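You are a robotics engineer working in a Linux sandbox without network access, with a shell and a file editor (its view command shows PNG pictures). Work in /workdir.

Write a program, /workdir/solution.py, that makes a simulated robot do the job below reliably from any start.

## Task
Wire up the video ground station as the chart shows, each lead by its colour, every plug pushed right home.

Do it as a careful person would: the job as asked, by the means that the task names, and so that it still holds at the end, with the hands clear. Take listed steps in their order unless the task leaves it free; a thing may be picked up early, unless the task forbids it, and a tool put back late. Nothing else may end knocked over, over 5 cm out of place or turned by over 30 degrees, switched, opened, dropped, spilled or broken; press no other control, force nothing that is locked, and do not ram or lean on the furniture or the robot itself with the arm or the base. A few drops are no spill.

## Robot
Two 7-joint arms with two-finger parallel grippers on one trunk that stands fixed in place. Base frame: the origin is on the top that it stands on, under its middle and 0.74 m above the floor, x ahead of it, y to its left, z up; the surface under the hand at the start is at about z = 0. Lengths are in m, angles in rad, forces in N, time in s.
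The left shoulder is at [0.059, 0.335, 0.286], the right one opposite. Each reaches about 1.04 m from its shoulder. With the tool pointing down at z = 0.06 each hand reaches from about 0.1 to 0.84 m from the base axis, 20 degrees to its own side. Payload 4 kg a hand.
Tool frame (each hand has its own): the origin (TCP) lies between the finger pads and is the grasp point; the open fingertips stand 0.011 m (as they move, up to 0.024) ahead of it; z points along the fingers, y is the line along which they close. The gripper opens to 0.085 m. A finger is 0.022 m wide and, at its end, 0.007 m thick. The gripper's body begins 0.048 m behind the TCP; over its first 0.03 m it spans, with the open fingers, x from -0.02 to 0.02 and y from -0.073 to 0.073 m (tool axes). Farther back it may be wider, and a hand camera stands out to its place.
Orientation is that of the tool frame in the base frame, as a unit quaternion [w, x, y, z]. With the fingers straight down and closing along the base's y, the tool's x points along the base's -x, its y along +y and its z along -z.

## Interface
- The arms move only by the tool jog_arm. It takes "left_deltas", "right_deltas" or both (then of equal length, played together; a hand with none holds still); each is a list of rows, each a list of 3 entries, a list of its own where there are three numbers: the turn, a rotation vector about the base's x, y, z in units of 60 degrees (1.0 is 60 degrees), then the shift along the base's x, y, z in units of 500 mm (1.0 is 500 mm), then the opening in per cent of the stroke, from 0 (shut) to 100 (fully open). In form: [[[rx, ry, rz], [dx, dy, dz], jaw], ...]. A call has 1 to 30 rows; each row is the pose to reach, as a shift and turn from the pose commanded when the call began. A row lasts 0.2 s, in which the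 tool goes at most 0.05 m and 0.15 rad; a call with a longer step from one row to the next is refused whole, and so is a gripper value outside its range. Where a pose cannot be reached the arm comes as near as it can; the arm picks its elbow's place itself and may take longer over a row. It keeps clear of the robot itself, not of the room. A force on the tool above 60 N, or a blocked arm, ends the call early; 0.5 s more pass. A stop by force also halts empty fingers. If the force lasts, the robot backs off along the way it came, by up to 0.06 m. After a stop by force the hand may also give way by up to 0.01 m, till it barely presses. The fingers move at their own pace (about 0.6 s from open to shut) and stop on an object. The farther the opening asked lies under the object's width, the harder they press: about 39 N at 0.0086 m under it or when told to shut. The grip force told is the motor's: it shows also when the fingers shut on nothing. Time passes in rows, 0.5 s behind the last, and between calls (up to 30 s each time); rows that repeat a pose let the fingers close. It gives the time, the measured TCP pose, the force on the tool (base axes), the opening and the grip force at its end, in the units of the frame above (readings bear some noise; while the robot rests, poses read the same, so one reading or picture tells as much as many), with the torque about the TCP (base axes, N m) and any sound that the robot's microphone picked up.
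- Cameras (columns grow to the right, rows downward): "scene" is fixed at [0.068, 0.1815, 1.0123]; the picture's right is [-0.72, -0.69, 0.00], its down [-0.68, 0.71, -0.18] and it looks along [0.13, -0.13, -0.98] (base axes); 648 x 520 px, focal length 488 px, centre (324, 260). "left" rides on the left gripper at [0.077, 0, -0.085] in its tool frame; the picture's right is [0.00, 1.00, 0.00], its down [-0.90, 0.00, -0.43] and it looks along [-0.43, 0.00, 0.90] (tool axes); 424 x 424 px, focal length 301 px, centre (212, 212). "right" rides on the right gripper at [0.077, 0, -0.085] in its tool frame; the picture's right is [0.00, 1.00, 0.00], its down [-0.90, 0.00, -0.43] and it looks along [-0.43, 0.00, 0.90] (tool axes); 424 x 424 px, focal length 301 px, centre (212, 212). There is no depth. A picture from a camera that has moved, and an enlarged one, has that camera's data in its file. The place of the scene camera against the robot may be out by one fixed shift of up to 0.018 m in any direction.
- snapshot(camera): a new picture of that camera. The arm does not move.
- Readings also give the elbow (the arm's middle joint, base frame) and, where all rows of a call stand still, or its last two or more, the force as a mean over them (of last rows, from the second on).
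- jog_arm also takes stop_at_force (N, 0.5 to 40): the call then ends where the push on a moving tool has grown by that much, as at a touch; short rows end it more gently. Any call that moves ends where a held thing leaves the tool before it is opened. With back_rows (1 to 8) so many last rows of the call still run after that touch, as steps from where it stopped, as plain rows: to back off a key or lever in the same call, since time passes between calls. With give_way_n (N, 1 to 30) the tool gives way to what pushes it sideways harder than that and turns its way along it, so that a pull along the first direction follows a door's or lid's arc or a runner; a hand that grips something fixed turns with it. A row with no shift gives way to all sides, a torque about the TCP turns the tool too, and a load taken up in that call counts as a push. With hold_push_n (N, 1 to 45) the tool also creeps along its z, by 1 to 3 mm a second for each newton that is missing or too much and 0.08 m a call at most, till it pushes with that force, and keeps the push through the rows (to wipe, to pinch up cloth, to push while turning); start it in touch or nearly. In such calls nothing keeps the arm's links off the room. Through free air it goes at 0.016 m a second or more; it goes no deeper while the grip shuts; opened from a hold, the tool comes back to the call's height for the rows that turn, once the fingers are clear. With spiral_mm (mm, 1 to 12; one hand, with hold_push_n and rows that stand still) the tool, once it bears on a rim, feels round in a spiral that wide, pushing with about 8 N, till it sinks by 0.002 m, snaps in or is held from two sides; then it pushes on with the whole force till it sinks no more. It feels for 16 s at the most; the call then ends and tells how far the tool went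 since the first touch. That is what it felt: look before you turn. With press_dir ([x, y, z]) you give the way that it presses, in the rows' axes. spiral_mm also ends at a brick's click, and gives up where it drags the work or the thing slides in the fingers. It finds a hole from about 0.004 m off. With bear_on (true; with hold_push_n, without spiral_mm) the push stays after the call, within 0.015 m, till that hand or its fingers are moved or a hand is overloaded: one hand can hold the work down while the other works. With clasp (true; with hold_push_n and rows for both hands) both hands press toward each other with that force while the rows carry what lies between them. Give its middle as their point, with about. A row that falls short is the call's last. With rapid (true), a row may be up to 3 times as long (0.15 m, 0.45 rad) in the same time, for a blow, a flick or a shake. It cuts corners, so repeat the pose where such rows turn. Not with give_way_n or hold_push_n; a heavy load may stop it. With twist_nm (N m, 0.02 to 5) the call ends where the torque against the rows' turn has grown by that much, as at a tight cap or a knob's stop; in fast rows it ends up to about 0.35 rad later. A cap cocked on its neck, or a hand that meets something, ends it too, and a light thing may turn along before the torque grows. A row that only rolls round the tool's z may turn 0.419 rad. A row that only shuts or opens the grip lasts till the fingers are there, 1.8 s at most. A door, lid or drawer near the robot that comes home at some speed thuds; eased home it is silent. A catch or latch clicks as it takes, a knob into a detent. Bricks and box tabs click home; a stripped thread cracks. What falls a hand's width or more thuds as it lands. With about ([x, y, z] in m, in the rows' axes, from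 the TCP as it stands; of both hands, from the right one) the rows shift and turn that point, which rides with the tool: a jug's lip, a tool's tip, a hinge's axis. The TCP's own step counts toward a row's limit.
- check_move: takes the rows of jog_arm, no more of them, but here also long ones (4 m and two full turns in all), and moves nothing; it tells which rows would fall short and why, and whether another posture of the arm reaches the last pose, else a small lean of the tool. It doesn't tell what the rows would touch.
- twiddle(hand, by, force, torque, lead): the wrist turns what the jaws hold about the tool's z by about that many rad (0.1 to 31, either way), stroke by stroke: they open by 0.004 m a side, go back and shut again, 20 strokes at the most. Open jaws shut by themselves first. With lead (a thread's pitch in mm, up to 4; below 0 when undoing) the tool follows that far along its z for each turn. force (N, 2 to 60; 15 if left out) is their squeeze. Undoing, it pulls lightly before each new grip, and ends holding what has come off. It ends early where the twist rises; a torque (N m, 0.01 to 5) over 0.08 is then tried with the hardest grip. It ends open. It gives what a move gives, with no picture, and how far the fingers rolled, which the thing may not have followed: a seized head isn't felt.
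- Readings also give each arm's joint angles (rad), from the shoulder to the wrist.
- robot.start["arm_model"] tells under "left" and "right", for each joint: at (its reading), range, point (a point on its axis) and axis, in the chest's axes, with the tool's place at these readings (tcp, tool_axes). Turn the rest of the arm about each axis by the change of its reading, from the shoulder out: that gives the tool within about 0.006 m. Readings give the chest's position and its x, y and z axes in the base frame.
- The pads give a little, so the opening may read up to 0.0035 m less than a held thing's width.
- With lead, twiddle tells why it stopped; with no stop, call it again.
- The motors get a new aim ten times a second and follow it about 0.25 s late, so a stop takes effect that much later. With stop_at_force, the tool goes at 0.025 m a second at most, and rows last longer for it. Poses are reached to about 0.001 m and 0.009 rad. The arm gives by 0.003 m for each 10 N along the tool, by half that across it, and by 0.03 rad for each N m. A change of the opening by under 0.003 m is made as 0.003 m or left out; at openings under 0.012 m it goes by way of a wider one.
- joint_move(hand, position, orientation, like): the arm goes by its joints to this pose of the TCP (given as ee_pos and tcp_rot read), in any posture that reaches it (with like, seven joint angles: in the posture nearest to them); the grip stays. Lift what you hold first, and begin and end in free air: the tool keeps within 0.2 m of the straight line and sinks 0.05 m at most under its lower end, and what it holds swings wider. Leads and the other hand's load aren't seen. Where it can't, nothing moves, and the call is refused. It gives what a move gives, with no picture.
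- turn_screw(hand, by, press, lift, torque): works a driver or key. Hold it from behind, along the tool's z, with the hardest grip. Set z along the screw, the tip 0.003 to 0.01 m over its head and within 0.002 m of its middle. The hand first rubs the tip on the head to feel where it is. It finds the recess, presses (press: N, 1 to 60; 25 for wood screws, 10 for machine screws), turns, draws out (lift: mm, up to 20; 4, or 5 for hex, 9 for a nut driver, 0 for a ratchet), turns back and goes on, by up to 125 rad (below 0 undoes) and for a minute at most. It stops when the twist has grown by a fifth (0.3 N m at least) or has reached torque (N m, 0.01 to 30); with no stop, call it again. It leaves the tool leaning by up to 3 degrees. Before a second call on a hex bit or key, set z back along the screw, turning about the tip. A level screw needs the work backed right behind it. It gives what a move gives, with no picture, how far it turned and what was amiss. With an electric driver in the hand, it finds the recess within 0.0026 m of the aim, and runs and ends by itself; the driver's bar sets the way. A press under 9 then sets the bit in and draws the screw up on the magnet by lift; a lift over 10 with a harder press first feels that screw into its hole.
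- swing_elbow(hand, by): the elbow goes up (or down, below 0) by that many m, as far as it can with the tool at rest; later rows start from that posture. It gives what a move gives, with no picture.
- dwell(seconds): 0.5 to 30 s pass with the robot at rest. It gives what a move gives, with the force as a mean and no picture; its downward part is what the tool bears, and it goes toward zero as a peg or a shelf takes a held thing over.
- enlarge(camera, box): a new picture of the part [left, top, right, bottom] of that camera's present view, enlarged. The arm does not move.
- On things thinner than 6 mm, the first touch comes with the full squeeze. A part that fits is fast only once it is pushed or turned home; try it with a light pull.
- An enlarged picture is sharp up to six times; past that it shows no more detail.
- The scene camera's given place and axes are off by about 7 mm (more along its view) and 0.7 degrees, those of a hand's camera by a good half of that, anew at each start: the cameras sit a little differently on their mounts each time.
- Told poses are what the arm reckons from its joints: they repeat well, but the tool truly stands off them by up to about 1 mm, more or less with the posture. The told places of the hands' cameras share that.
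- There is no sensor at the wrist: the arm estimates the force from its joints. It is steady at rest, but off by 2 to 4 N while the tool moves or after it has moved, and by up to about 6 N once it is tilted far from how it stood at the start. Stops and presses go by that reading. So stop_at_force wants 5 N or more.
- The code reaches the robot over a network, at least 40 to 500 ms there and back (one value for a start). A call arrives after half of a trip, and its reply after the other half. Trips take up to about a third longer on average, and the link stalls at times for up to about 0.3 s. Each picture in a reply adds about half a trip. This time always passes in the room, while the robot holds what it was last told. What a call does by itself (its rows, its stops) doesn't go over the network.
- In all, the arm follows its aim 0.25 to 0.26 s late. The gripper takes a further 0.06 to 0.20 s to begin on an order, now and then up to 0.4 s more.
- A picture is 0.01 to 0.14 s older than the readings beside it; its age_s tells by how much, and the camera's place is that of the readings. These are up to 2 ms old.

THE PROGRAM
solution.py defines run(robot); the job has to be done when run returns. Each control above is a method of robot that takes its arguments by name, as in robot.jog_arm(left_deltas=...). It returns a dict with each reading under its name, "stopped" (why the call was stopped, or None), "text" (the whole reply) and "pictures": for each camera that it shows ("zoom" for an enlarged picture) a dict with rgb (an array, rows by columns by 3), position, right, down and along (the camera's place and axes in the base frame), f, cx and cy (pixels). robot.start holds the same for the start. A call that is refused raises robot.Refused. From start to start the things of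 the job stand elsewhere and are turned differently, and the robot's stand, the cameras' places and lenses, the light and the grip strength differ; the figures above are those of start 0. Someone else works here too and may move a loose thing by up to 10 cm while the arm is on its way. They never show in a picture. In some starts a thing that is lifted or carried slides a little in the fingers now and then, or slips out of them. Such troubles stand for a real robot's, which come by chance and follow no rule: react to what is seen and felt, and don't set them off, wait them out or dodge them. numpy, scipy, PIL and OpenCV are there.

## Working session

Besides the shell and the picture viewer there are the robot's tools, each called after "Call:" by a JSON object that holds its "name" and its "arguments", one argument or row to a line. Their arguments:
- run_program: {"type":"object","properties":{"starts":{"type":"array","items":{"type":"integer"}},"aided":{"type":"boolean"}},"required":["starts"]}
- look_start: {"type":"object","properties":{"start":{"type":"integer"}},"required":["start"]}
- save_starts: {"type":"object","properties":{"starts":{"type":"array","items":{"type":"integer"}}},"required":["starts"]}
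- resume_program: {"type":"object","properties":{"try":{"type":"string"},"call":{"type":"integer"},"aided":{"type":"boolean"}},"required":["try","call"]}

Start 0 reads:
t: 0.0
left_ee_pos: [0.4207, 0.1851, 0.3688]
left_tcp_rot: [0.001, 0.001, 1.0, 0.0]
left_wrist_force: [0.0, 0.0, 0.0]
left_ft_torque: [0.0, 0.0, 0.0]
left_width: 0.0853
left_finger_force: 0.1
left_joint angles: [-0.096, 0.227, -0.614, 1.445, 0.131, 1.51, 2.63]
left_elbow: [0.1498, 0.345, 0.6968]
right_ee_pos: [0.3573, -0.1168, 0.3584]
right_tcp_rot: [0.0, 0.001, 1.0, 0.001]
right_wrist_force: [0.0, 0.0, 0.0]
right_ft_torque: [0.0, 0.0, 0.0]
right_width: 0.0853
right_finger_force: 0.1
right_joint angles: [0.274, 0.148, -0.407, 1.545, 0.058, 1.459, 2.457]
right_elbow: [0.1191, -0.3192, 0.7022]
chest position: [-0.0, 0.0, 0.2858]
chest axes: [[1.0, -0.0004, 0.0], [0.0004, 1.0, 0.0], [0.0, 0.0, 1.0]]
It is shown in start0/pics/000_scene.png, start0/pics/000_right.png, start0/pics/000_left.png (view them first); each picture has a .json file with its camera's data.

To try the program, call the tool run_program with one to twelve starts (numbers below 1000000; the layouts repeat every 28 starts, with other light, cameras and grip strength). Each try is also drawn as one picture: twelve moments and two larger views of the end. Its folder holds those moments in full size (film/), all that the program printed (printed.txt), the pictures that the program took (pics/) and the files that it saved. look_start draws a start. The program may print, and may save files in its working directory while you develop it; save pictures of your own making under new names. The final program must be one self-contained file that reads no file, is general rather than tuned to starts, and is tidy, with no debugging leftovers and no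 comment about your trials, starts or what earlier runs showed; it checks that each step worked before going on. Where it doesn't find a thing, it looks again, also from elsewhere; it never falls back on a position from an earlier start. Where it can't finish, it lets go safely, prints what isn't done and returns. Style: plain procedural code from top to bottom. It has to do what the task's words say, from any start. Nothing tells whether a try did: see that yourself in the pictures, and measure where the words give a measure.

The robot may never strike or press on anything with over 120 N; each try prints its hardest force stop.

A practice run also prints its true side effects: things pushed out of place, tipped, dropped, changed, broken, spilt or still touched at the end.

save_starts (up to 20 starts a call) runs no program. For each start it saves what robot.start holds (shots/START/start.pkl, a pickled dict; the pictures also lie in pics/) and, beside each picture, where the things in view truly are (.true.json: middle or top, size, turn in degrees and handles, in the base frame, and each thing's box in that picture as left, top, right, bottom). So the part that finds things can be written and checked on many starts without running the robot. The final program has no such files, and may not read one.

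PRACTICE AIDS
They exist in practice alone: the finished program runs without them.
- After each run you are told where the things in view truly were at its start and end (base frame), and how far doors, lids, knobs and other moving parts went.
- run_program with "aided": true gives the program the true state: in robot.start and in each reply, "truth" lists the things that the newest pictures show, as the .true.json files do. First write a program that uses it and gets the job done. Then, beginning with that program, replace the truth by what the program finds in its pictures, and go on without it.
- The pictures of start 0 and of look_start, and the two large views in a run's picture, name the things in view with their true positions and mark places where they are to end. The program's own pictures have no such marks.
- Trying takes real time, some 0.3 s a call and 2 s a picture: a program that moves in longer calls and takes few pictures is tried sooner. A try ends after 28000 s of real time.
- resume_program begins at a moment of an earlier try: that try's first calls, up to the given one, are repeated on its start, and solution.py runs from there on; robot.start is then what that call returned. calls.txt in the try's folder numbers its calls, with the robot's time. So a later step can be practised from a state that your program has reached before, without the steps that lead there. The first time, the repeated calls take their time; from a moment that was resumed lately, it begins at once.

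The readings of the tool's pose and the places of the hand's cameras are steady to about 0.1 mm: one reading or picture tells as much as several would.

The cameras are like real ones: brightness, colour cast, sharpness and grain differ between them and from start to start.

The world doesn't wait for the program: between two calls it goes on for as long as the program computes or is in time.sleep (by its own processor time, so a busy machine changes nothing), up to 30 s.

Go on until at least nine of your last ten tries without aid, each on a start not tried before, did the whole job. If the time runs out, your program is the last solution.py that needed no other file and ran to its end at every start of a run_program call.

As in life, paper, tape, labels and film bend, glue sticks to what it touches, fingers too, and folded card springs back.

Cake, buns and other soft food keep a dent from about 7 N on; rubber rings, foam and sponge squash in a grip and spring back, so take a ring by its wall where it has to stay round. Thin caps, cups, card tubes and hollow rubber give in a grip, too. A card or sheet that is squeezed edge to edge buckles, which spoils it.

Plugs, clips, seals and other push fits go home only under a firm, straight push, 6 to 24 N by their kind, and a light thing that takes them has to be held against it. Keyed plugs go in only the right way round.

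```bash
cd /workdir; ls -laR . | head -50; for f in start0/pics/*.json; do echo $f; cat $f; echo; done; nproc; free -g; python3 -c "import cv2, scipy, numpy; print(cv2.__version__, scipy.__version__, numpy.__version__)"; python3 --version
```

```text
.:
total 16
drwxr-xr-x  4 agent agent 4096 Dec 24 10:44 .
drwxr-xr-x 22 root  root  4096 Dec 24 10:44 ..
drwxr-xr-x  2 agent agent 4096 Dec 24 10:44 pics
drwxr-xr-x  3 agent agent 4096 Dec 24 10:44 start0

./pics:
total 8
drwxr-xr-x 2 agent agent 4096 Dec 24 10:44 .
drwxr-xr-x 4 agent agent 4096 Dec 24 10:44 ..

./start0:
total 12
drwxr-xr-x 3 agent agent 4096 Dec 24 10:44 .
drwxr-xr-x 4 agent agent 4096 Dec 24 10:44 ..
drwxr-xr-x 2 agent agent 4096 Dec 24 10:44 pics

./start0/pics:
total 1040
drwxr-xr-x 2 agent agent   4096 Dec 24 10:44 .
drwxr-xr-x 3 agent agent   4096 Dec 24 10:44 ..
-rw-r--r-- 1 agent agent    196 Jan  1  1970 000_left.json
-rw-r--r-- 1 agent agent 258350 Jan  1  1970 000_left.png
-rw-r--r-- 1 agent agent    193 Jan  1  1970 000_right.json
-rw-r--r-- 1 agent agent 263621 Jan  1  1970 000_right.png
-rw-r--r-- 1 agent agent    198 Jan  1  1970 000_scene.json
-rw-r--r-- 1 agent agent 513439 Jan  1  1970 000_scene.png
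start0/pics/000_left.json
{"position": [0.3438, 0.1862, 0.4532], "right": [0.0017, 1.0, -0.0002], "down": [0.9025, -0.0014, 0.4307], "along": [0.4307, -0.001, -0.9025], "f": 301.3, "cx": 212.0, "cy": 212.0, "age_s": 0.045}
start0/pics/000_right.json
{"position": [0.2814, -0.1164, 0.4441], "right": [0.0014, 1.0, 0.001], "down": [0.9033, -0.0017, 0.429], "along": [0.429, 0.0003, -0.9033], "f": 301.3, "cx": 212.0, "cy": 212.0, "age_s": 0.043}
start0/pics/000_scene.json
{"position": [0.068, 0.1815, 1.0123], "right": [-0.7217, -0.6922, 0.0], "down": [-0.6805, 0.7095, -0.1832], "along": [0.1268, -0.1322, -0.9831], "f": 488.3, "cx": 324.0, "cy": 260.0, "age_s": 0.078}
2
               total        used        free      shared  buff/cache   available
Mem:               3           0           3           0           0           3
Swap:              0           0           0
4.12.0 1.16.1 2.3.5
Python 3.13.15
```

View /workdir/start0/pics/000_scene.png

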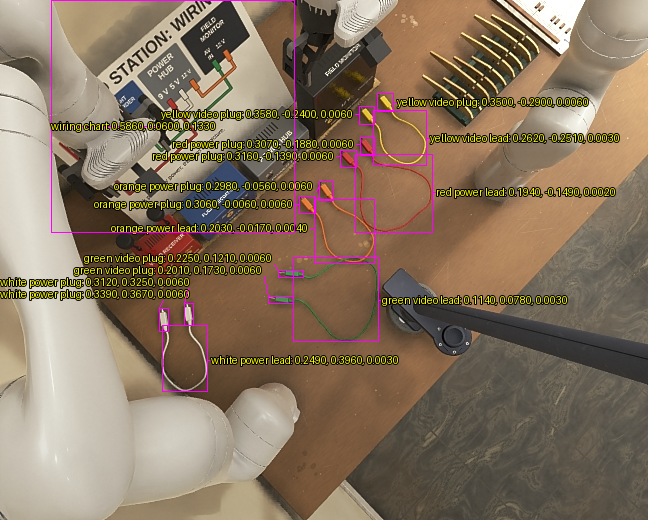

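View /workdir/start0/pics/000_left.png

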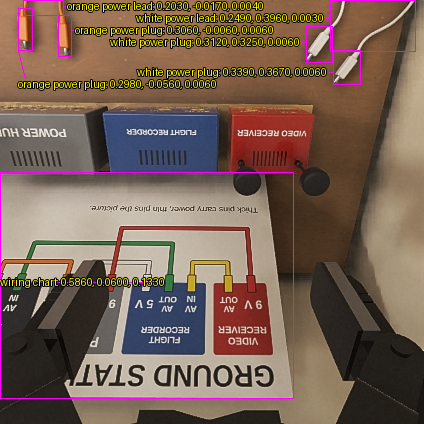

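View /workdir/start0/pics/000_right.png

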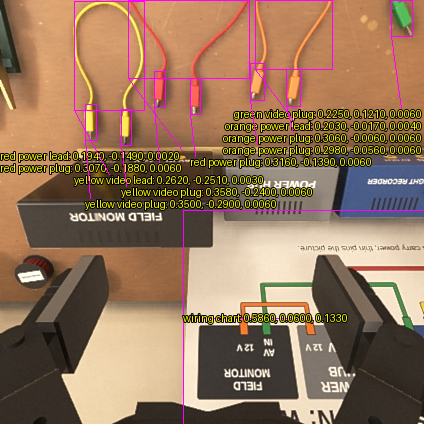

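Call:
{"name": "save_starts", "arguments": {
  "starts": [0,1,2,3,4,5,6,7,8,9,10,11,12,13]
}}

```text
shots/0: start.pkl, pics/000_scene.true.json, pics/000_right.true.json, pics/000_left.true.json
shots/1: start.pkl, pics/000_scene.true.json, pics/000_right.true.json, pics/000_left.true.json
shots/2: start.pkl, pics/000_scene.true.json, pics/000_right.true.json, pics/000_left.true.json
shots/3: start.pkl, pics/000_scene.true.json, pics/000_right.true.json, pics/000_left.true.json
shots/4: start.pkl, pics/000_scene.true.json, pics/000_right.true.json, pics/000_left.true.json
shots/5: start.pkl, pics/000_scene.true.json, pics/000_right.true.json, pics/000_left.true.json
shots/6: start.pkl, pics/000_scene.true.json, pics/000_right.true.json, pics/000_left.true.json
shots/7: start.pkl, pics/000_scene.true.json, pics/000_right.true.json, pics/000_left.true.json
shots/8: start.pkl, pics/000_scene.true.json, pics/000_right.true.json, pics/000_left.true.json
shots/9: start.pkl, pics/000_scene.true.json, pics/000_right.true.json, pics/000_left.true.json
shots/10: start.pkl, pics/000_scene.true.json, pics/000_right.true.json, pics/000_left.true.json
shots/11: start.pkl, pics/000_scene.true.json, pics/000_right.true.json, pics/000_left.true.json
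shots/12: start.pkl, pics/000_scene.true.json, pics/000_right.true.json, pics/000_left.true.json
shots/13: start.pkl, pics/000_scene.true.json, pics/000_right.true.json, pics/000_left.true.json
```

Call:
{"name": "save_starts", "arguments": {
  "starts": [14,15,16,17,18,19,20,21,22,23,24,25,26,27]
}}

```text
shots/14: start.pkl, pics/000_scene.true.json, pics/000_right.true.json, pics/000_left.true.json
shots/15: start.pkl, pics/000_scene.true.json, pics/000_right.true.json, pics/000_left.true.json
shots/16: start.pkl, pics/000_scene.true.json, pics/000_right.true.json, pics/000_left.true.json
shots/17: start.pkl, pics/000_scene.true.json, pics/000_right.true.json, pics/000_left.true.json
shots/18: start.pkl, pics/000_scene.true.json, pics/000_right.true.json, pics/000_left.true.json
shots/19: start.pkl, pics/000_scene.true.json, pics/000_right.true.json, pics/000_left.true.json
shots/20: start.pkl, pics/000_scene.true.json, pics/000_right.true.json, pics/000_left.true.json
shots/21: start.pkl, pics/000_scene.true.json, pics/000_right.true.json, pics/000_left.true.json
shots/22: start.pkl, pics/000_scene.true.json, pics/000_right.true.json, pics/000_left.true.json
shots/23: start.pkl, pics/000_scene.true.json, pics/000_right.true.json, pics/000_left.true.json
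shots/24: start.pkl, pics/000_scene.true.json, pics/000_right.true.json, pics/000_left.true.json
shots/25: start.pkl, pics/000_scene.true.json, pics/000_right.true.json, pics/000_left.true.json
shots/26: start.pkl, pics/000_scene.true.json, pics/000_right.true.json, pics/000_left.true.json
shots/27: start.pkl, pics/000_scene.true.json, pics/000_right.true.json, pics/000_left.true.json
```

```bash
cd /workdir; ls -R shots/0; cat shots/0/pics/000_scene.true.json; echo; python3 -c "
import pickle
d=pickle.load(open('shots/0/start.pkl','rb'))
for k,v in d.items():
    if k=='pictures':
        for c,p in v.items(): print(c,{a:(b.shape if hasattr(b,'shape') else b) for a,b in p.items()})
    else: print(k,repr(v))
"
```

```text
shots/0:
pics
start.pkl

shots/0/pics:
000_left.json
000_left.png
000_left.true.json
000_right.json
000_right.png
000_right.true.json
000_scene.json
000_scene.png
000_scene.true.json
{"time_s": 0.0, "things": [{"name": "white power lead", "centre": [0.249, 0.396, 0.003], "corners": [[0.294, 0.337, 0.006], [0.321, 0.379, 0.006], [0.221, 0.44, 0.002], [0.196, 0.39, 0.002]], "top_z": 0.006, "box": [162, 325, 207, 391]}, {"name": "white power plug", "centre": [0.339, 0.367, 0.006], "size": [0.012, 0.012, 0.046], "yaw": -123.0, "tilt": 90, "foot_top_z": [0.0, 0.012], "box": [159, 308, 168, 331]}, {"name": "white power plug", "centre": [0.312, 0.325, 0.006], "size": [0.012, 0.012, 0.046], "yaw": -123.0, "tilt": 90, "foot_top_z": [0.0, 0.012], "box": [184, 303, 193, 325]}, {"name": "green video lead", "centre": [0.114, 0.078, 0.003], "corners": [[0.107, -0.008, 0.002], [0.206, 0.106, 0.006], [0.182, 0.159, 0.006], [0.039, 0.122, 0.002]], "top_z": 0.006, "box": [293, 257, 378, 341]}, {"name": "green video plug", "centre": [0.201, 0.173, 0.006], "size": [0.012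, 0.012, 0.051], "yaw": -54.0, "tilt": 90, "foot_top_z": [0.0, 0.012], "box": [268, 296, 293, 303]}, {"name": "green video plug", "centre": [0.225, 0.121, 0.006], "size": [0.012, 0.012, 0.051], "yaw": -52.0, "tilt": 90, "foot_top_z": [0.0, 0.012], "box": [278, 270, 303, 277]}, {"name": "orange power lead", "centre": [0.203, -0.017, 0.004], "corners": [[0.277, -0.052, 0.006], [0.285, -0.004, 0.006], [0.155, 0.016, 0.004], [0.151, -0.047, 0.006]], "top_z": 0.007, "box": [314, 199, 374, 263]}, {"name": "orange power plug", "centre": [0.306, -0.006, 0.006], "size": [0.012, 0.012, 0.046], "yaw": -95.0, "tilt": 90, "foot_top_z": [0.0, 0.012], "box": [299, 196, 315, 213]}, {"name": "orange power plug", "centre": [0.298, -0.056, 0.006], "size": [0.012, 0.012, 0.046], "yaw": -101.0, "tilt": 90, "foot_top_z": [0.0, 0.012], "box": [319, 181, 333, 200]}, {"name": "red power lead", "centre": [0.194, -0.149, 0.002], "corners": [[0.177, -0.225, 0.002], [0.295, -0.138, 0.006], [0.179, -0.067, 0.002], [0.124, -0.185, 0.002]], "top_z": 0.006, "box": [355, 154, 432, 232]}, {"name": "red power plug", "centre": [0.316, -0.139, 0.006], "size": [0.012, 0.012, 0.046], "yaw": -94.0, "tilt": 90, "foot_top_z": [0.0, 0.012], "box": [340, 150, 356, 167]}, {"name": "red power plug", "centre": [0.307, -0.188, 0.006], "size": [0.012, 0.012, 0.046], "yaw": -100.0, "tilt": 90, "foot_top_z": [0.0, 0.012], "box": [360, 137, 374, 155]}, {"name": "yellow video lead", "centre": [0.262, -0.251, 0.003], "corners": [[0.327, -0.286, 0.006], [0.335, -0.237, 0.006], [0.221, -0.219, 0.002], [0.217, -0.276, 0.002]], "top_z": 0.006, "box": [373, 110, 426, 165]}, {"name": "yellow video plug", "centre": [0.358, -0.24, 0.006], "size": [0.012, 0.012, 0.051], "yaw": -99.0, "tilt": 90, "foot_top_z": [0.0, 0.012], "box": [359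, 106, 374, 124]}, {"name": "yellow video plug", "centre": [0.35, -0.29, 0.006], "size": [0.012, 0.012, 0.051], "yaw": -99.0, "tilt": 90, "foot_top_z": [0.0, 0.012], "box": [377, 93, 393, 111]}, {"name": "wiring chart", "centre": [0.586, 0.06, 0.133], "size": [0.42, 0.193, 0.265], "yaw": -90.0, "tilt": 0, "foot_top_z": [0.0, 0.265], "box": [51, 0, 294, 232]}]}
stopped None
text 't: 0.0\nleft_ee_pos: [0.4207, 0.1851, 0.3688]\nleft_tcp_rot: [0.001, 0.001, 1.0, 0.0]\nleft_wrist_force: [0.0, 0.0, 0.0]\nleft_ft_torque: [0.0, 0.0, 0.0]\nleft_width: 0.0853\nleft_finger_force: 0.1\nleft_joint angles: [-0.096, 0.227, -0.614, 1.445, 0.131, 1.51, 2.63]\nleft_elbow: [0.1498, 0.345, 0.6968]\nright_ee_pos: [0.3573, -0.1168, 0.3584]\nright_tcp_rot: [0.0, 0.001, 1.0, 0.001]\nright_wrist_force: [0.0, 0.0, 0.0]\nright_ft_torque: [0.0, 0.0, 0.0]\nright_width: 0.0853\nright_finger_force: 0.1\nright_joint angles: [0.274, 0.148, -0.407, 1.545, 0.058, 1.459, 2.457]\nright_elbow: [0.1191, -0.3192, 0.7022]\nchest position: [-0.0, 0.0, 0.2858]\nchest axes: [[1.0, -0.0004, 0.0], [0.0004, 1.0, 0.0], [0.0, 0.0, 1.0]]'
t 0.0
left_ee_pos [0.4207, 0.1851, 0.3688]
left_tcp_rot [0.001, 0.001, 1.0, 0.0]
left_wrist_force [0.0, 0.0, 0.0]
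left_ft_torque [0.0, 0.0, 0.0]
left_width 0.0853
left_finger_force 0.1
left_joint angles [-0.096, 0.227, -0.614, 1.445, 0.131, 1.51, 2.63]
left_elbow [0.1498, 0.345, 0.6968]
right_ee_pos [0.3573, -0.1168, 0.3584]
right_tcp_rot [0.0, 0.001, 1.0, 0.001]
right_wrist_force [0.0, 0.0, 0.0]
right_ft_torque [0.0, 0.0, 0.0]
right_width 0.0853
right_finger_force 0.1
right_joint angles [0.274, 0.148, -0.407, 1.545, 0.058, 1.459, 2.457]
right_elbow [0.1191, -0.3192, 0.7022]
chest position [-0.0, 0.0, 0.2858]
chest axes [[1.0, -0.0004, 0.0], [0.0004, 1.0, 0.0], [0.0, 0.0, 1.0]]
scene {'position': (3,), 'right': (3,), 'down': (3,), 'along': (3,), 'f': 488.3, 'cx': 324.0, 'cy': 260.0, 'age_s': 0.078, 'rgb': (520, 648, 3)}
right {'position': (3,), 'right': (3,), 'down': (3,), 'along': (3,), 'f': 301.3, 'cx': 212.0, 'cy': 212.0, 'age_s': 0.043, 'rgb': (424, 424, 3)}
left {'position': (3,), 'right': (3,), 'down': (3,), 'along': (3,), 'f': 301.3, 'cx': 212.0, 'cy': 212.0, 'age_s': 0.045, 'rgb': (424, 424, 3)}
arm_model {'left': {'at': [-0.09634, 0.22742, -0.61383, 1.44531, 0.13107, 1.50901, 2.62934], 'range': [[-3.05433, 3.05433], [-2.19911, 2.19911], [-3.05433, 3.05433], [0.03491, 2.53073], [-3.05433, 3.05433], [-2.04204, 2.04204], [-3.05433, 3.05433]], 'point': [[0.06, 0.33, -0.1283], [0.0595, 0.3354, 0.0], [0.1061, 0.3463, 0.205], [0.1502, 0.3453, 0.4108], [0.3284, 0.2376, 0.3989], [0.4204, 0.1855, 0.3925], [0.4205, 0.1854, 0.225]], 'axis': [[0.0, 0.0, -1.0], [-0.0962, 0.9954, 0.0], [0.2244, 0.0217, 0.9743], [0.48, 0.8676, -0.1299], [0.8695, -0.4901, -0.0608], [0.4911, 0.8711, 0.0006], [0.0011, 0.0001, -1.0]], 'slides': [False, False, False, False, False, False, False], 'tcp': [0.4207, 0.1854, 0.083], 'tool_axes': [[-1.0, 0.0011, -0.0011], [0.0011, 1.0, 0.0001], [0.0011, 0.0001, -1.0]]},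 'right': {'at': [0.27437, 0.14923, -0.40596, 1.54427, 0.05794, 1.45979, 2.45795], 'range': [[-3.05433, 3.05433], [-2.19911, 2.19911], [-3.05433, 3.05433], [0.03491, 2.53073], [-3.05433, 3.05433], [-2.04204, 2.04204], [-3.05433, 3.05433]], 'point': [[0.06, -0.33, -0.1283], [0.0615, -0.3352, 0.0], [0.0933, -0.3328, 0.2081], [0.1194, -0.3194, 0.4165], [0.2761, -0.1837, 0.3939], [0.3577, -0.1172, 0.3822], [0.3575, -0.1168, 0.2147]], 'axis': [[0.0, 0.0, 1.0], [-0.271, 0.9626, 0.0], [-0.1431, -0.0403, -0.9889], [-0.6248, 0.7786, 0.0587], [-0.7711, -0.6271, 0.1103], [-0.6309, 0.7759, 0.0012], [0.0004, -0.0012, 1.0]], 'slides': [False, False, False, False, False, False, False], 'tcp': [0.3575, -0.1167, 0.0727], 'tool_axes': [[-1.0, 0.0009, 0.0004], [0.0009, 1.0, 0.0012], [-0.0004, 0.0012, -1.0]]}}
```

```bash
cd /workdir; mkdir -p v; cat > mont.py <<'E'
import sys, cv2, numpy as np
def mont(files, out, cols, scale=1.0, rot=False):
    ims=[cv2.imread(f) if isinstance(f,str) else f for f in files]
    if rot: ims=[i[::-1,::-1] for i in ims]
    h=max(i.shape[0] for i in ims); w=max(i.shape[1] for i in ims)
    rows=(len(ims)+cols-1)//cols
    M=np.zeros((rows*h,cols*w,3),np.uint8)
    for k,i in enumerate(ims):
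        M[k//cols*h:k//cols*h+i.shape[0],k%cols*w:k%cols*w+i.shape[1]]=i
    if scale!=1: M=cv2.resize(M,None,fx=scale,fy=scale,interpolation=cv2.INTER_AREA if scale<1 else cv2.INTER_CUBIC)
    cv2.imwrite(out,M)
if __name__=='__main__':
    mont(sys.argv[4:],sys.argv[1],int(sys.argv[2]),float(sys.argv[3]))
E
python3 mont.py v/a.png 3 1 shots/{0,1,2,3,4,5}/pics/000_scene.png; python3 mont.py v/b.png 3 1 shots/{6,7,8,9,10,11}/pics/000_scene.png
```

```text
(no output)
```

View /workdir/v/a.png

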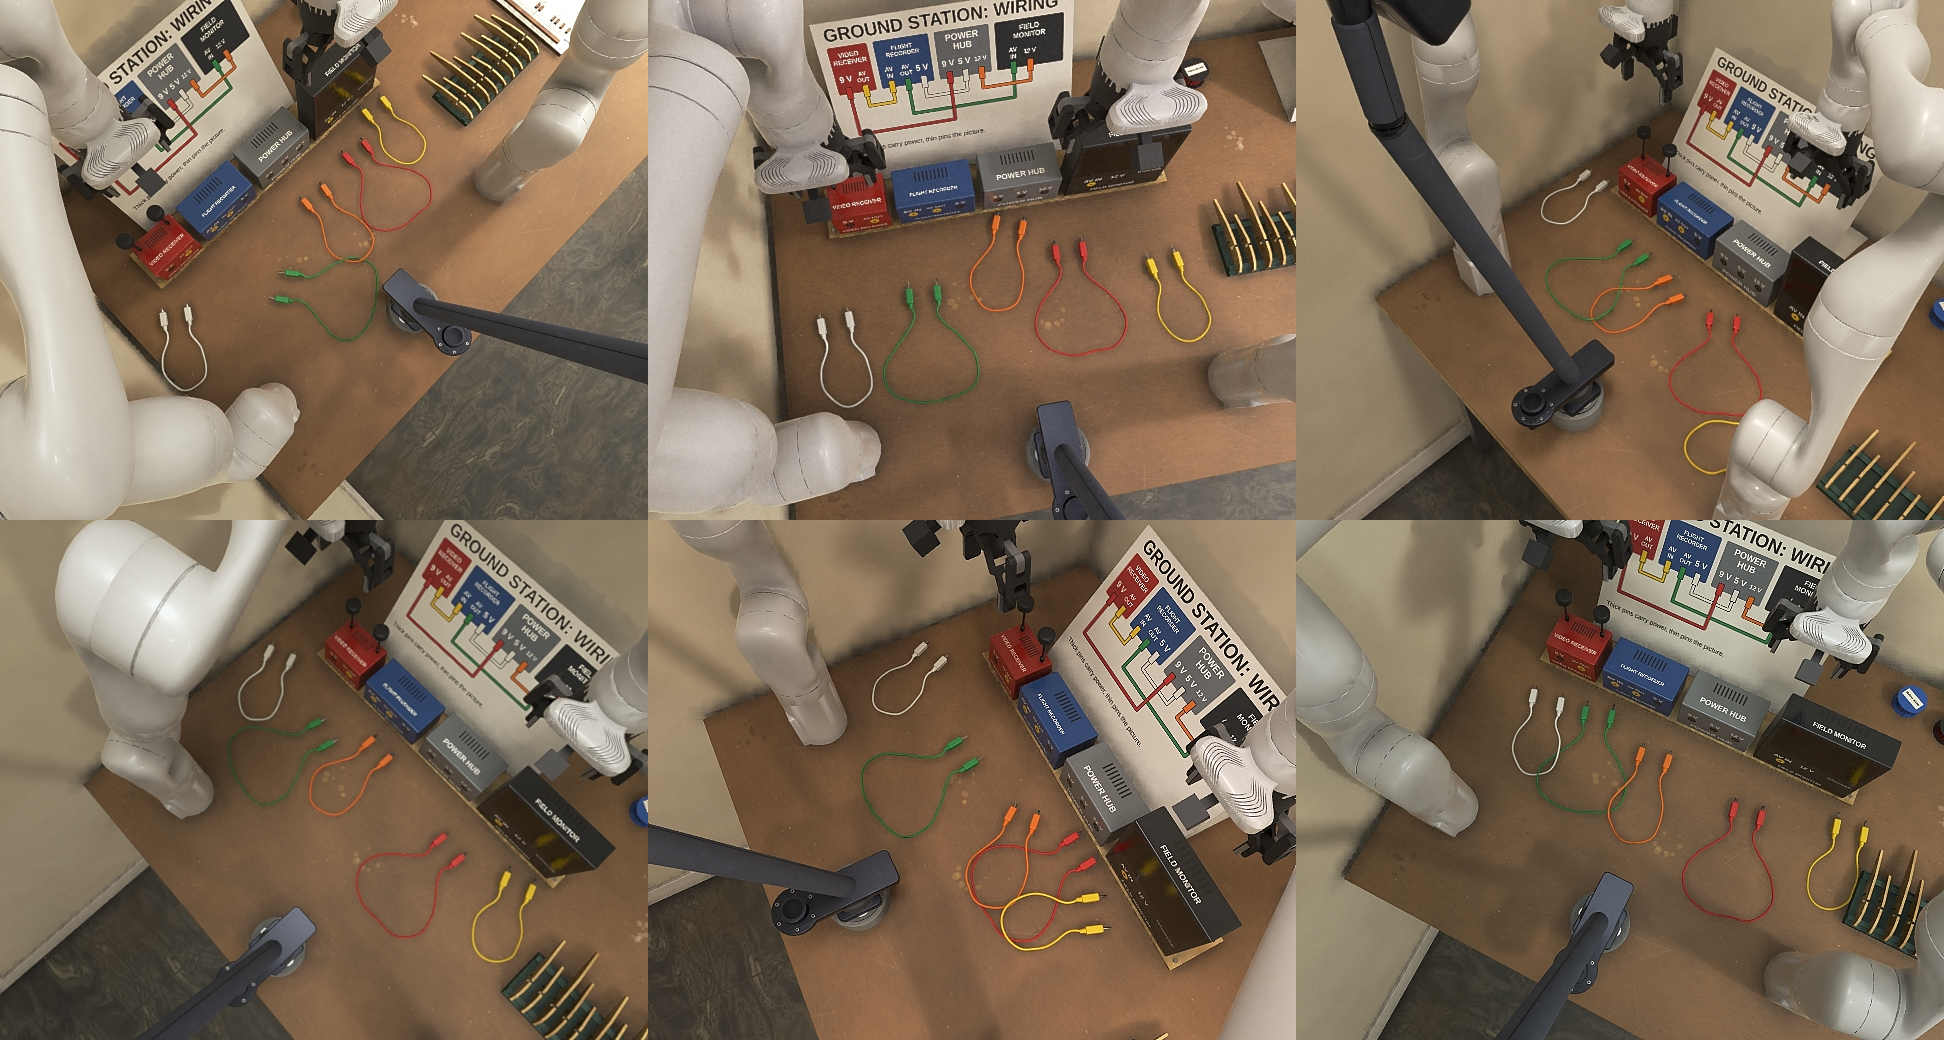

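View /workdir/v/b.png

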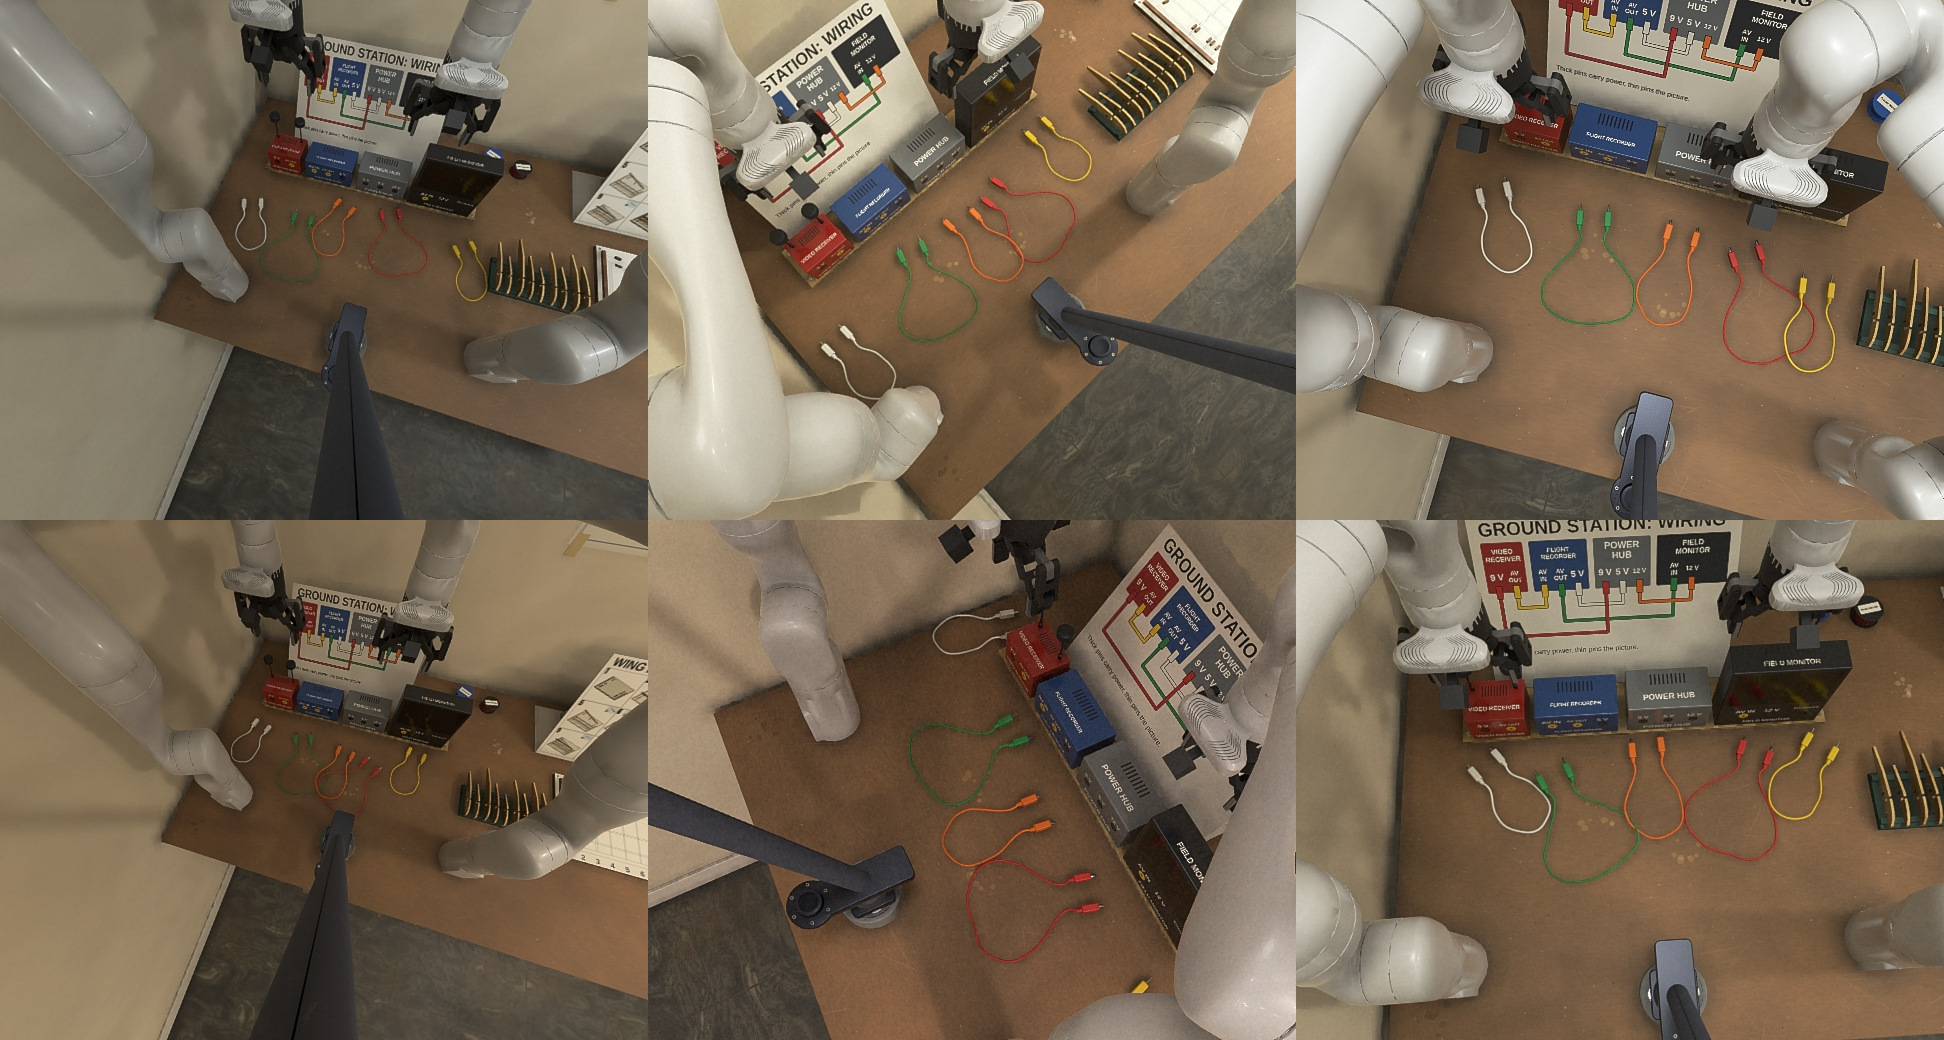

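```bash
cd /workdir; python3 mont.py v/a.png 4 0.75 shots/{12,13,14,15,16,17,18,19,20,21,22,23,24,25,26,27}/pics/000_scene.png; python3 - <<'E'
import json,pickle,numpy as np
for s in range(28):
    th={}
    for c in ['scene','left','right']:
        for t in json.load(open(f'shots/{s}/pics/000_{c}.true.json'))['things']:
            th[(t['name'],tuple(t['centre']))]=t
    d=pickle.load(open(f'shots/{s}/start.pkl','rb'))
    out=[]
    for (n,c),t in sorted(th.items()):
        if 'plug' in n: out.append(f"{n[0]}({c[0]:.2f},{c[1]:.2f},{t['yaw']+90:.0f}{'' if c[2]==0.006 else ' z'+str(c[2])})")
        elif 'lead' not in n: out.append(f"{n}{c}{t.get('yaw')}")
    print(s,' '.join(out))
    print('   ',d['left_ee_pos'],d['right_ee_pos'],d['chest position'],d['left_tcp_rot'],d['pictures']['left']['f'],d['pictures']['right']['f'],d['pictures']['left']['rgb'].shape, np.round(d['arm_model']['left']['point'][0],3),d['pictures']['scene']['position'])
E
```

```text
0 g(0.20,0.17,36) g(0.23,0.12,38) o(0.30,-0.06,-11) o(0.31,-0.01,-5) r(0.31,-0.19,-10) r(0.32,-0.14,-4) w(0.31,0.33,-33) w(0.34,0.37,-33) wiring chart(0.586, 0.06, 0.133)-90.0 y(0.35,-0.29,-9) y(0.36,-0.24,-9)
    [0.4207, 0.1851, 0.3688] [0.3573, -0.1168, 0.3584] [-0.0, 0.0, 0.2858] [0.001, 0.001, 1.0, 0.0] 301.3 301.3 (424, 424, 3) [ 0.06   0.33  -0.128] [0.068  0.1815 1.0123]
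1 g(0.30,0.15,-3) g(0.30,0.20,-3) o(0.39,-0.03,-22) o(0.41,0.02,-22) r(0.33,-0.13,-4) r(0.34,-0.08,-4) w(0.28,0.36,4) w(0.28,0.31,4) wiring chart(0.636, 0.06, 0.133)-90.0 y(0.28,-0.24,5) y(0.29,-0.29,5)
    [0.3867, 0.2491, 0.3295] [0.3643, -0.094, 0.3757] [0.0001, 0.0, 0.2859] [0.0, 0.0, 1.0, 0.0] 301.3 301.3 (424, 424, 3) [ 0.06   0.33  -0.128] [0.0556 0.1232 0.9894]
2 g(0.31,0.15,-4) g(0.31,0.20,-2) o(0.28,0.03,-18) o(0.30,0.08,-18) r(0.30,-0.04,36) r(0.33,-0.08,36) solder reel(0.625, -0.34, 0.013)-120.0 w(0.38,0.40,6) w(0.38,0.35,6) wing rib(0.258, -0.387, 0.026)-90.0 wiring chart(0.588, 0.083, 0.133)-90.0
    [0.3928, 0.2395, 0.3353] [0.4486, -0.1019, 0.2998] [-0.0001, 0.0001, 0.2859] [0.0, 0.0, 1.0, 0.0] 301.3 301.3 (424, 424, 3) [ 0.06   0.33  -0.128] [-0.3452 -0.4755  1.1321]
3 g(0.32,0.22,-15) g(0.34,0.27,-15) o(0.38,0.12,-1) o(0.38,0.17,-1) r(0.35,-0.11,-4) r(0.35,-0.06,-4) w(0.37,0.45,23) w(0.39,0.40,23) wiring chart(0.636, 0.11, 0.133)-90.0 y(0.39,-0.19,20) y(0.41,-0.24,20)
    [0.4441, 0.3131, 0.3623] [0.4546, -0.0674, 0.3738] [-0.0, 0.0001, 0.2857] [0.001, 0.001, 1.0, 0.0] 301.3 301.3 (424, 424, 3) [ 0.06   0.33  -0.128] [ 0.0992 -0.0238  1.0225]
4 g(0.26,0.18,7) g(0.27,0.13,7) o(0.28,0.02,35) o(0.32,-0.01,44) r(0.36,-0.06,5) r(0.36,-0.11,4) w(0.29,0.39,24) w(0.31,0.35,24) wiring chart(0.586, 0.06, 0.133)-90.0 y(0.32,-0.21,-20) y(0.34,-0.17,-18)
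    [0.322, 0.1945, 0.3903] [0.4266, -0.1714, 0.3368] [0.0, -0.0, 0.2859] [0.0, 0.0, 1.0, 0.0] 301.3 301.3 (424, 424, 3) [ 0.06   0.33  -0.128] [ 0.0845 -0.2386  0.9593]
5 g(0.33,0.20,15) g(0.35,0.15,15) o(0.30,0.07,8) o(0.31,0.02,7) r(0.28,-0.12,9) r(0.29,-0.17,9) w(0.31,0.30,17) w(0.32,0.25,18) wiring chart(0.586, 0.06, 0.133)-90.0 y(0.34,-0.30,9) y(0.35,-0.35,10)
    [0.399, 0.2296, 0.3628] [0.4478, -0.1025, 0.2876] [-0.0001, 0.0001, 0.2858] [0.0, -0.001, 1.0, 0.0] 301.3 301.3 (424, 424, 3) [ 0.06   0.33  -0.128] [-0.0048 -0.0327  1.025 ]
6 g(0.30,0.23,3) g(0.30,0.18,3) o(0.36,0.08,-20) o(0.38,0.13,-20) r(0.38,-0.01,22) r(0.40,-0.05,22) w(0.30,0.39,19) w(0.31,0.34,19) wiring chart(0.636, 0.11, 0.133)-90.0 y(0.33,-0.23,33) y(0.36,-0.27,33)
    [0.3898, 0.2457, 0.3579] [0.3715, -0.0556, 0.3351] [-0.0001, 0.0, 0.2859] [0.002, 0.001, 1.0, 0.001] 301.3 301.3 (424, 424, 3) [ 0.06   0.33  -0.128] [-0.0964  0.0185  0.7762]
7 g(0.30,0.10,-18) g(0.32,0.15,-18) o(0.28,-0.02,0) o(0.30,0.03,3) r(0.28,-0.06,10) r(0.30,-0.11,13) w(0.27,0.39,3) w(0.27,0.34,3) wiring chart(0.585, 0.09, 0.133)-90.0 y(0.33,-0.23,1) y(0.33,-0.28,1)
    [0.4159, 0.1964, 0.367] [0.3642, -0.0949, 0.3537] [0.0001, -0.0, 0.2858] [0.0, 0.0, 1.0, 0.0] 301.3 301.3 (424, 424, 3) [ 0.06   0.33  -0.128] [0.0571 0.1899 0.9992]
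8 g(0.34,0.20,11) g(0.35,0.15,11) o(0.35,-0.01,-2) o(0.35,0.04,-2) r(0.33,-0.08,30) r(0.35,-0.12,30) w(0.33,0.38,29) w(0.35,0.34,29) wiring chart(0.636, 0.11, 0.133)-90.0 y(0.32,-0.21,5) y(0.32,-0.26,4)
    [0.3716, 0.27, 0.3638] [0.3744, -0.0351, 0.3326] [0.0001, -0.0001, 0.2859] [0.0, -0.001, 1.0, -0.001] 301.3 301.3 (424, 424, 3) [ 0.06   0.33  -0.128] [0.1239 0.0732 1.0246]
9 g(0.29,0.22,17) g(0.31,0.17,16) o(0.28,0.03,-10) o(0.29,0.07,-5) r(0.25,-0.06,-30) r(0.28,-0.02,-30) w(0.30,0.32,-14) w(0.31,0.37,-14) wiring chart(0.586, 0.11, 0.133)-90.0 y(0.34,-0.20,-12) y(0.35,-0.15,-12)
    [0.3755, 0.2656, 0.3193] [0.3752, -0.0315, 0.3232] [0.0, 0.0001, 0.2859] [0.0, 0.0, 1.0, 0.002] 301.3 301.3 (424, 424, 3) [ 0.06   0.33  -0.128] [-0.0972  0.0185  0.7756]
10 g(0.33,0.19,5) g(0.34,0.14,-5) o(0.30,-0.01,-7) o(0.30,0.04,-3) r(0.30,-0.17,-14) r(0.32,-0.12,-14) solder reel(0.625, -0.34, 0.013)-120.0 w(0.43,0.35,-14) w(0.44,0.40,-14) wiring chart(0.586, 0.06, 0.133)-90.0 y(0.31,-0.30,17) y(0.33,-0.35,17)
    [0.3274, 0.1854, 0.386] [0.4446, -0.1178, 0.307] [0.0001, 0.0001, 0.2858] [0.0, 0.0, 1.0, 0.0] 301.3 301.3 (424, 424, 3) [ 0.06   0.33  -0.128] [ 0.0426 -0.2835  1.0491]
11 g(0.36,0.19,26) g(0.38,0.15,22) o(0.40,0.03,1) o(0.41,-0.02,2) r(0.38,-0.20,-25) r(0.40,-0.16,-23) w(0.38,0.31,38) w(0.41,0.27,38) wiring chart(0.636, 0.06, 0.133)-90.0 y(0.38,-0.32,-36) y(0.41,-0.28,-36)
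    [0.3951, 0.2349, 0.3203] [0.4387, -0.1388, 0.3301] [-0.0001, 0.0001, 0.2858] [0.0, 0.0, 1.0, 0.0] 301.3 301.3 (424, 424, 3) [ 0.06   0.33  -0.128] [0.0164 0.0827 1.0035]
12 g(0.36,0.17,-24) g(0.38,0.21,-24) o(0.36,0.04,29) o(0.38,-0.01,29) r(0.40,-0.07,6) r(0.40,-0.12,6) w(0.34,0.38,-4) w(0.34,0.43,-4) wiring chart(0.636, 0.11, 0.133)-90.0 y(0.33,-0.20,-5) y(0.34,-0.15,-5)
    [0.3942, 0.2365, 0.2887] [0.4547, -0.0665, 0.2917] [0.0, 0.0, 0.2857] [0.0, 0.001, 1.0, 0.0] 301.3 301.3 (424, 424, 3) [ 0.06   0.33  -0.128] [-0.0865  0.0094  0.7819]
13 g(0.34,0.17,-11) g(0.35,0.22,-11) o(0.32,0.03,1) o(0.33,-0.02,5) r(0.29,-0.11,-26) r(0.31,-0.07,-19) w(0.26,0.35,-12) w(0.27,0.40,-12) wiring chart(0.585, -0.015, 0.133)-90.0 y(0.20,-0.18,-2) y(0.20,-0.13,-2)
    [0.4227, 0.1805, 0.3576] [0.3649, -0.0903, 0.3714] [-0.0, -0.0, 0.2858] [0.0, 0.0, 1.0, 0.0] 301.3 301.3 (424, 424, 3) [ 0.06   0.33  -0.128] [-0.0909  0.0113  0.7788]
14 g(0.32,0.25,12) g(0.33,0.20,12) o(0.39,0.15,-21) o(0.41,0.20,-21) r(0.37,0.03,32) r(0.40,-0.02,32) w(0.38,0.36,-24) w(0.40,0.40,-24) wiring chart(0.636, 0.16, 0.133)-90.0 y(0.34,-0.14,33) y(0.37,-0.18,33)
    [0.4321, 0.4541, 0.3602] [0.3756, -0.0188, 0.2943] [0.0002, 0.0002, 0.2858] [0.0, 0.001, 1.0, -0.001] 301.3 301.3 (424, 424, 3) [ 0.06   0.33  -0.128] [0.016  0.1106 0.9948]
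15 g(0.31,0.20,29) g(0.34,0.15,29) o(0.31,-0.01,-15) o(0.34,0.04,-21) r(0.28,-0.14,-30) r(0.30,-0.10,-29) w(0.27,0.34,-20) w(0.29,0.39,-20) wiring chart(0.586, 0.06, 0.133)-90.0 y(0.33,-0.30,-29) y(0.35,-0.26,-29)
    [0.4125, 0.2028, 0.313] [0.4351, -0.1485, 0.2907] [-0.0, 0.0, 0.2858] [0.0, 0.001, 1.0, 0.0] 301.3 301.3 (424, 424, 3) [ 0.06   0.33  -0.128] [-0.1124  0.0469  0.9743]
16 g(0.36,0.23,14) g(0.37,0.18,14) o(0.36,0.05,-1) o(0.38,0.10,-1) r(0.37,-0.12,-31) r(0.40,-0.08,-29) w(0.34,0.30,-29) w(0.36,0.35,-29) wiring chart(0.637, 0.053, 0.133)-91.0 y(0.33,-0.22,20) y(0.35,-0.27,20)
    [0.4224, 0.182, 0.3832] [0.362, -0.1018, 0.3789] [0.0, -0.0001, 0.2858] [0.001, 0.0, 1.0, 0.0] 301.3 301.3 (424, 424, 3) [ 0.06   0.33  -0.128] [-0.0896 -0.0028  0.7791]
17 g(0.32,0.23,18) g(0.34,0.19,18) o(0.29,0.04,-3) o(0.30,0.09,-3) r(0.28,-0.15,-17) r(0.30,-0.10,-17) w(0.34,0.33,-26) w(0.37,0.38,-26) wiring chart(0.586, 0.054, 0.133)-91.0 y(0.28,-0.27,13) y(0.29,-0.31,13)
    [0.4163, 0.1944, 0.3421] [0.4444, -0.1174, 0.3093] [-0.0, 0.0002, 0.2857] [0.0, 0.001, 1.0, 0.001] 301.3 301.3 (424, 424, 3) [ 0.06   0.33  -0.128] [ 0.0067 -0.0743  1.0305]
18 g(0.29,0.14,-6) g(0.30,0.19,-6) o(0.31,0.08,1) o(0.31,0.03,1) r(0.34,-0.10,-28) r(0.36,-0.06,-28) w(0.36,0.35,-6) w(0.36,0.40,-6) wiring chart(0.587, 0.017, 0.133)-89.0 y(0.21,-0.29,-26) y(0.24,-0.25,-26)
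    [0.3865, 0.2498, 0.3502] [0.4435, -0.1218, 0.2896] [0.0003, 0.0, 0.2856] [-0.001, -0.001, 1.0, 0.0] 301.3 301.3 (424, 424, 3) [ 0.06   0.33  -0.128] [0.0175 0.0553 1.037 ]
19 g(0.22,0.13,12) g(0.26,0.19,14) o(0.33,0.00,-19) o(0.34,0.05,-13) r(0.33,-0.09,9) r(0.34,-0.14,8) w(0.37,0.41,4) w(0.37,0.36,4) wiring chart(0.586, 0.06, 0.133)-90.0 y(0.32,-0.31,-16) y(0.34,-0.26,-12)
    [0.4069, 0.2147, 0.3386] [0.3604, -0.1068, 0.3706] [0.0001, -0.0001, 0.286] [0.001, 0.001, 1.0, 0.0] 301.3 301.3 (424, 424, 3) [ 0.06   0.33  -0.128] [-0.0804  0.1576  1.0146]
20 g(0.35,0.18,-4) g(0.36,0.23,-9) o(0.31,0.07,-16) o(0.32,0.13,-13) r(0.28,-0.09,-32) r(0.30,-0.05,-32) w(0.31,0.28,-18) w(0.33,0.33,-21) wiring chart(0.586, 0.06, 0.133)-90.0 y(0.30,-0.19,7) y(0.30,-0.24,7)
    [0.4221, 0.1813, 0.3258] [0.4994, -0.2149, 0.302] [-0.0002, -0.0001, 0.2858] [-0.001, 0.001, 1.0, 0.0] 301.3 301.3 (424, 424, 3) [ 0.06   0.33  -0.128] [0.0297 0.0544 1.0029]
21 g(0.31,0.16,1) g(0.31,0.11,1) o(0.34,0.01,14) o(0.35,-0.04,14) r(0.30,-0.16,-16) r(0.31,-0.11,-18) w(0.35,0.30,10) w(0.36,0.26,10) wiring chart(0.586, 0.06, 0.133)-90.0 y(0.27,-0.24,12) y(0.28,-0.29,12)
    [0.4136, 0.2016, 0.3157] [0.3612, -0.1054, 0.3864] [-0.0002, 0.0001, 0.2858] [-0.001, 0.0, 1.0, 0.0] 301.3 301.3 (424, 424, 3) [ 0.06   0.33  -0.128] [-0.0841  0.0033  0.7835]
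22 g(0.33,0.22,-35) g(0.35,0.26,-35) o(0.30,0.05,-32) o(0.32,0.10,-25) r(0.26,-0.04,-16) r(0.27,0.00,-16) w(0.27,0.38,-5) w(0.27,0.43,-5) wiring chart(0.588, 0.171, 0.133)-90.0 y(0.30,-0.15,-19) y(0.32,-0.10,-19)
    [0.4338, 0.4531, 0.2852] [0.3736, 0.0435, 0.2614] [-0.0001, -0.0001, 0.286] [0.001, 0.001, 1.0, 0.001] 301.3 301.3 (424, 424, 3) [ 0.06   0.33  -0.128] [-0.0921  0.0214  0.7797]
23 g(0.36,0.27,25) g(0.38,0.22,25) o(0.32,0.01,-11) o(0.33,0.06,-11) r(0.34,-0.07,9) r(0.35,-0.11,9) w(0.40,0.38,2) w(0.40,0.33,2) wiring chart(0.636, 0.11, 0.133)-90.0 y(0.36,-0.29,-22) y(0.38,-0.24,-22)
    [0.3937, 0.2377, 0.3309] [0.3756, -0.0261, 0.3212] [0.0001, 0.0, 0.2857] [0.0, 0.001, 1.0, 0.0] 301.3 301.3 (424, 424, 3) [ 0.06   0.33  -0.128] [-0.0837  0.0107  0.7843]
24 g(0.27,0.17,20) g(0.29,0.12,21) o(0.29,0.01,-14) o(0.32,0.07,-10) r(0.33,-0.08,4) r(0.34,-0.13,4) w(0.36,0.32,0) w(0.36,0.37,0) wiring chart(0.586, 0.06, 0.133)-90.0 y(0.30,-0.33,-27) y(0.32,-0.29,-28)
    [0.3984, 0.2295, 0.3453] [0.3679, -0.0787, 0.3234] [0.0, -0.0001, 0.2857] [0.0, 0.0, 1.0, 0.0] 301.3 301.3 (424, 424, 3) [ 0.06   0.33  -0.128] [-0.0906  0.0014  0.7784]
25 g(0.38,0.32,34) g(0.41,0.28,35) o(0.38,0.05,-23) o(0.40,0.10,-23) r(0.29,0.04,16) r(0.31,-0.01,16) w(0.46,0.49,11) w(0.47,0.44,11) wiring chart(0.636, 0.16, 0.133)-90.0 y(0.35,-0.17,-28) y(0.37,-0.12,-28)
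    [0.4295, 0.3992, 0.3324] [0.376, 0.0137, 0.2927] [-0.0, -0.0, 0.2859] [0.001, 0.001, 1.0, 0.001] 301.3 301.3 (424, 424, 3) [ 0.06   0.33  -0.128] [-0.0899  0.0346  0.7853]
26 g(0.21,0.25,30) g(0.24,0.21,28) o(0.30,0.14,8) o(0.31,0.09,8) r(0.30,0.03,19) r(0.32,-0.01,19) w(0.35,0.45,11) w(0.36,0.40,11) wiring chart(0.536, 0.11, 0.133)-90.0 y(0.28,-0.15,33) y(0.30,-0.19,33)
    [0.4869, 0.4034, 0.3386] [0.3745, -0.0318, 0.297] [-0.0001, 0.0002, 0.2858] [0.0, 0.0, 1.0, 0.0] 301.3 301.3 (424, 424, 3) [ 0.06   0.33  -0.128] [-0.1211  0.0232  0.9907]
27 g(0.28,0.16,-34) g(0.30,0.21,-32) o(0.38,0.03,31) o(0.41,-0.01,32) r(0.39,-0.14,2) r(0.39,-0.09,-2) w(0.33,0.28,-29) w(0.35,0.32,-27) wiring chart(0.636, 0.06, 0.133)-90.0 y(0.38,-0.28,-18) y(0.40,-0.23,-18)
    [0.4251, 0.1742, 0.3128] [0.4236, -0.179, 0.3786] [0.0, -0.0001, 0.2858] [0.0, 0.0, 1.0, 0.0] 301.3 301.3 (424, 424, 3) [ 0.06   0.33  -0.128] [-0.0927 -0.0055  0.777 ]
```

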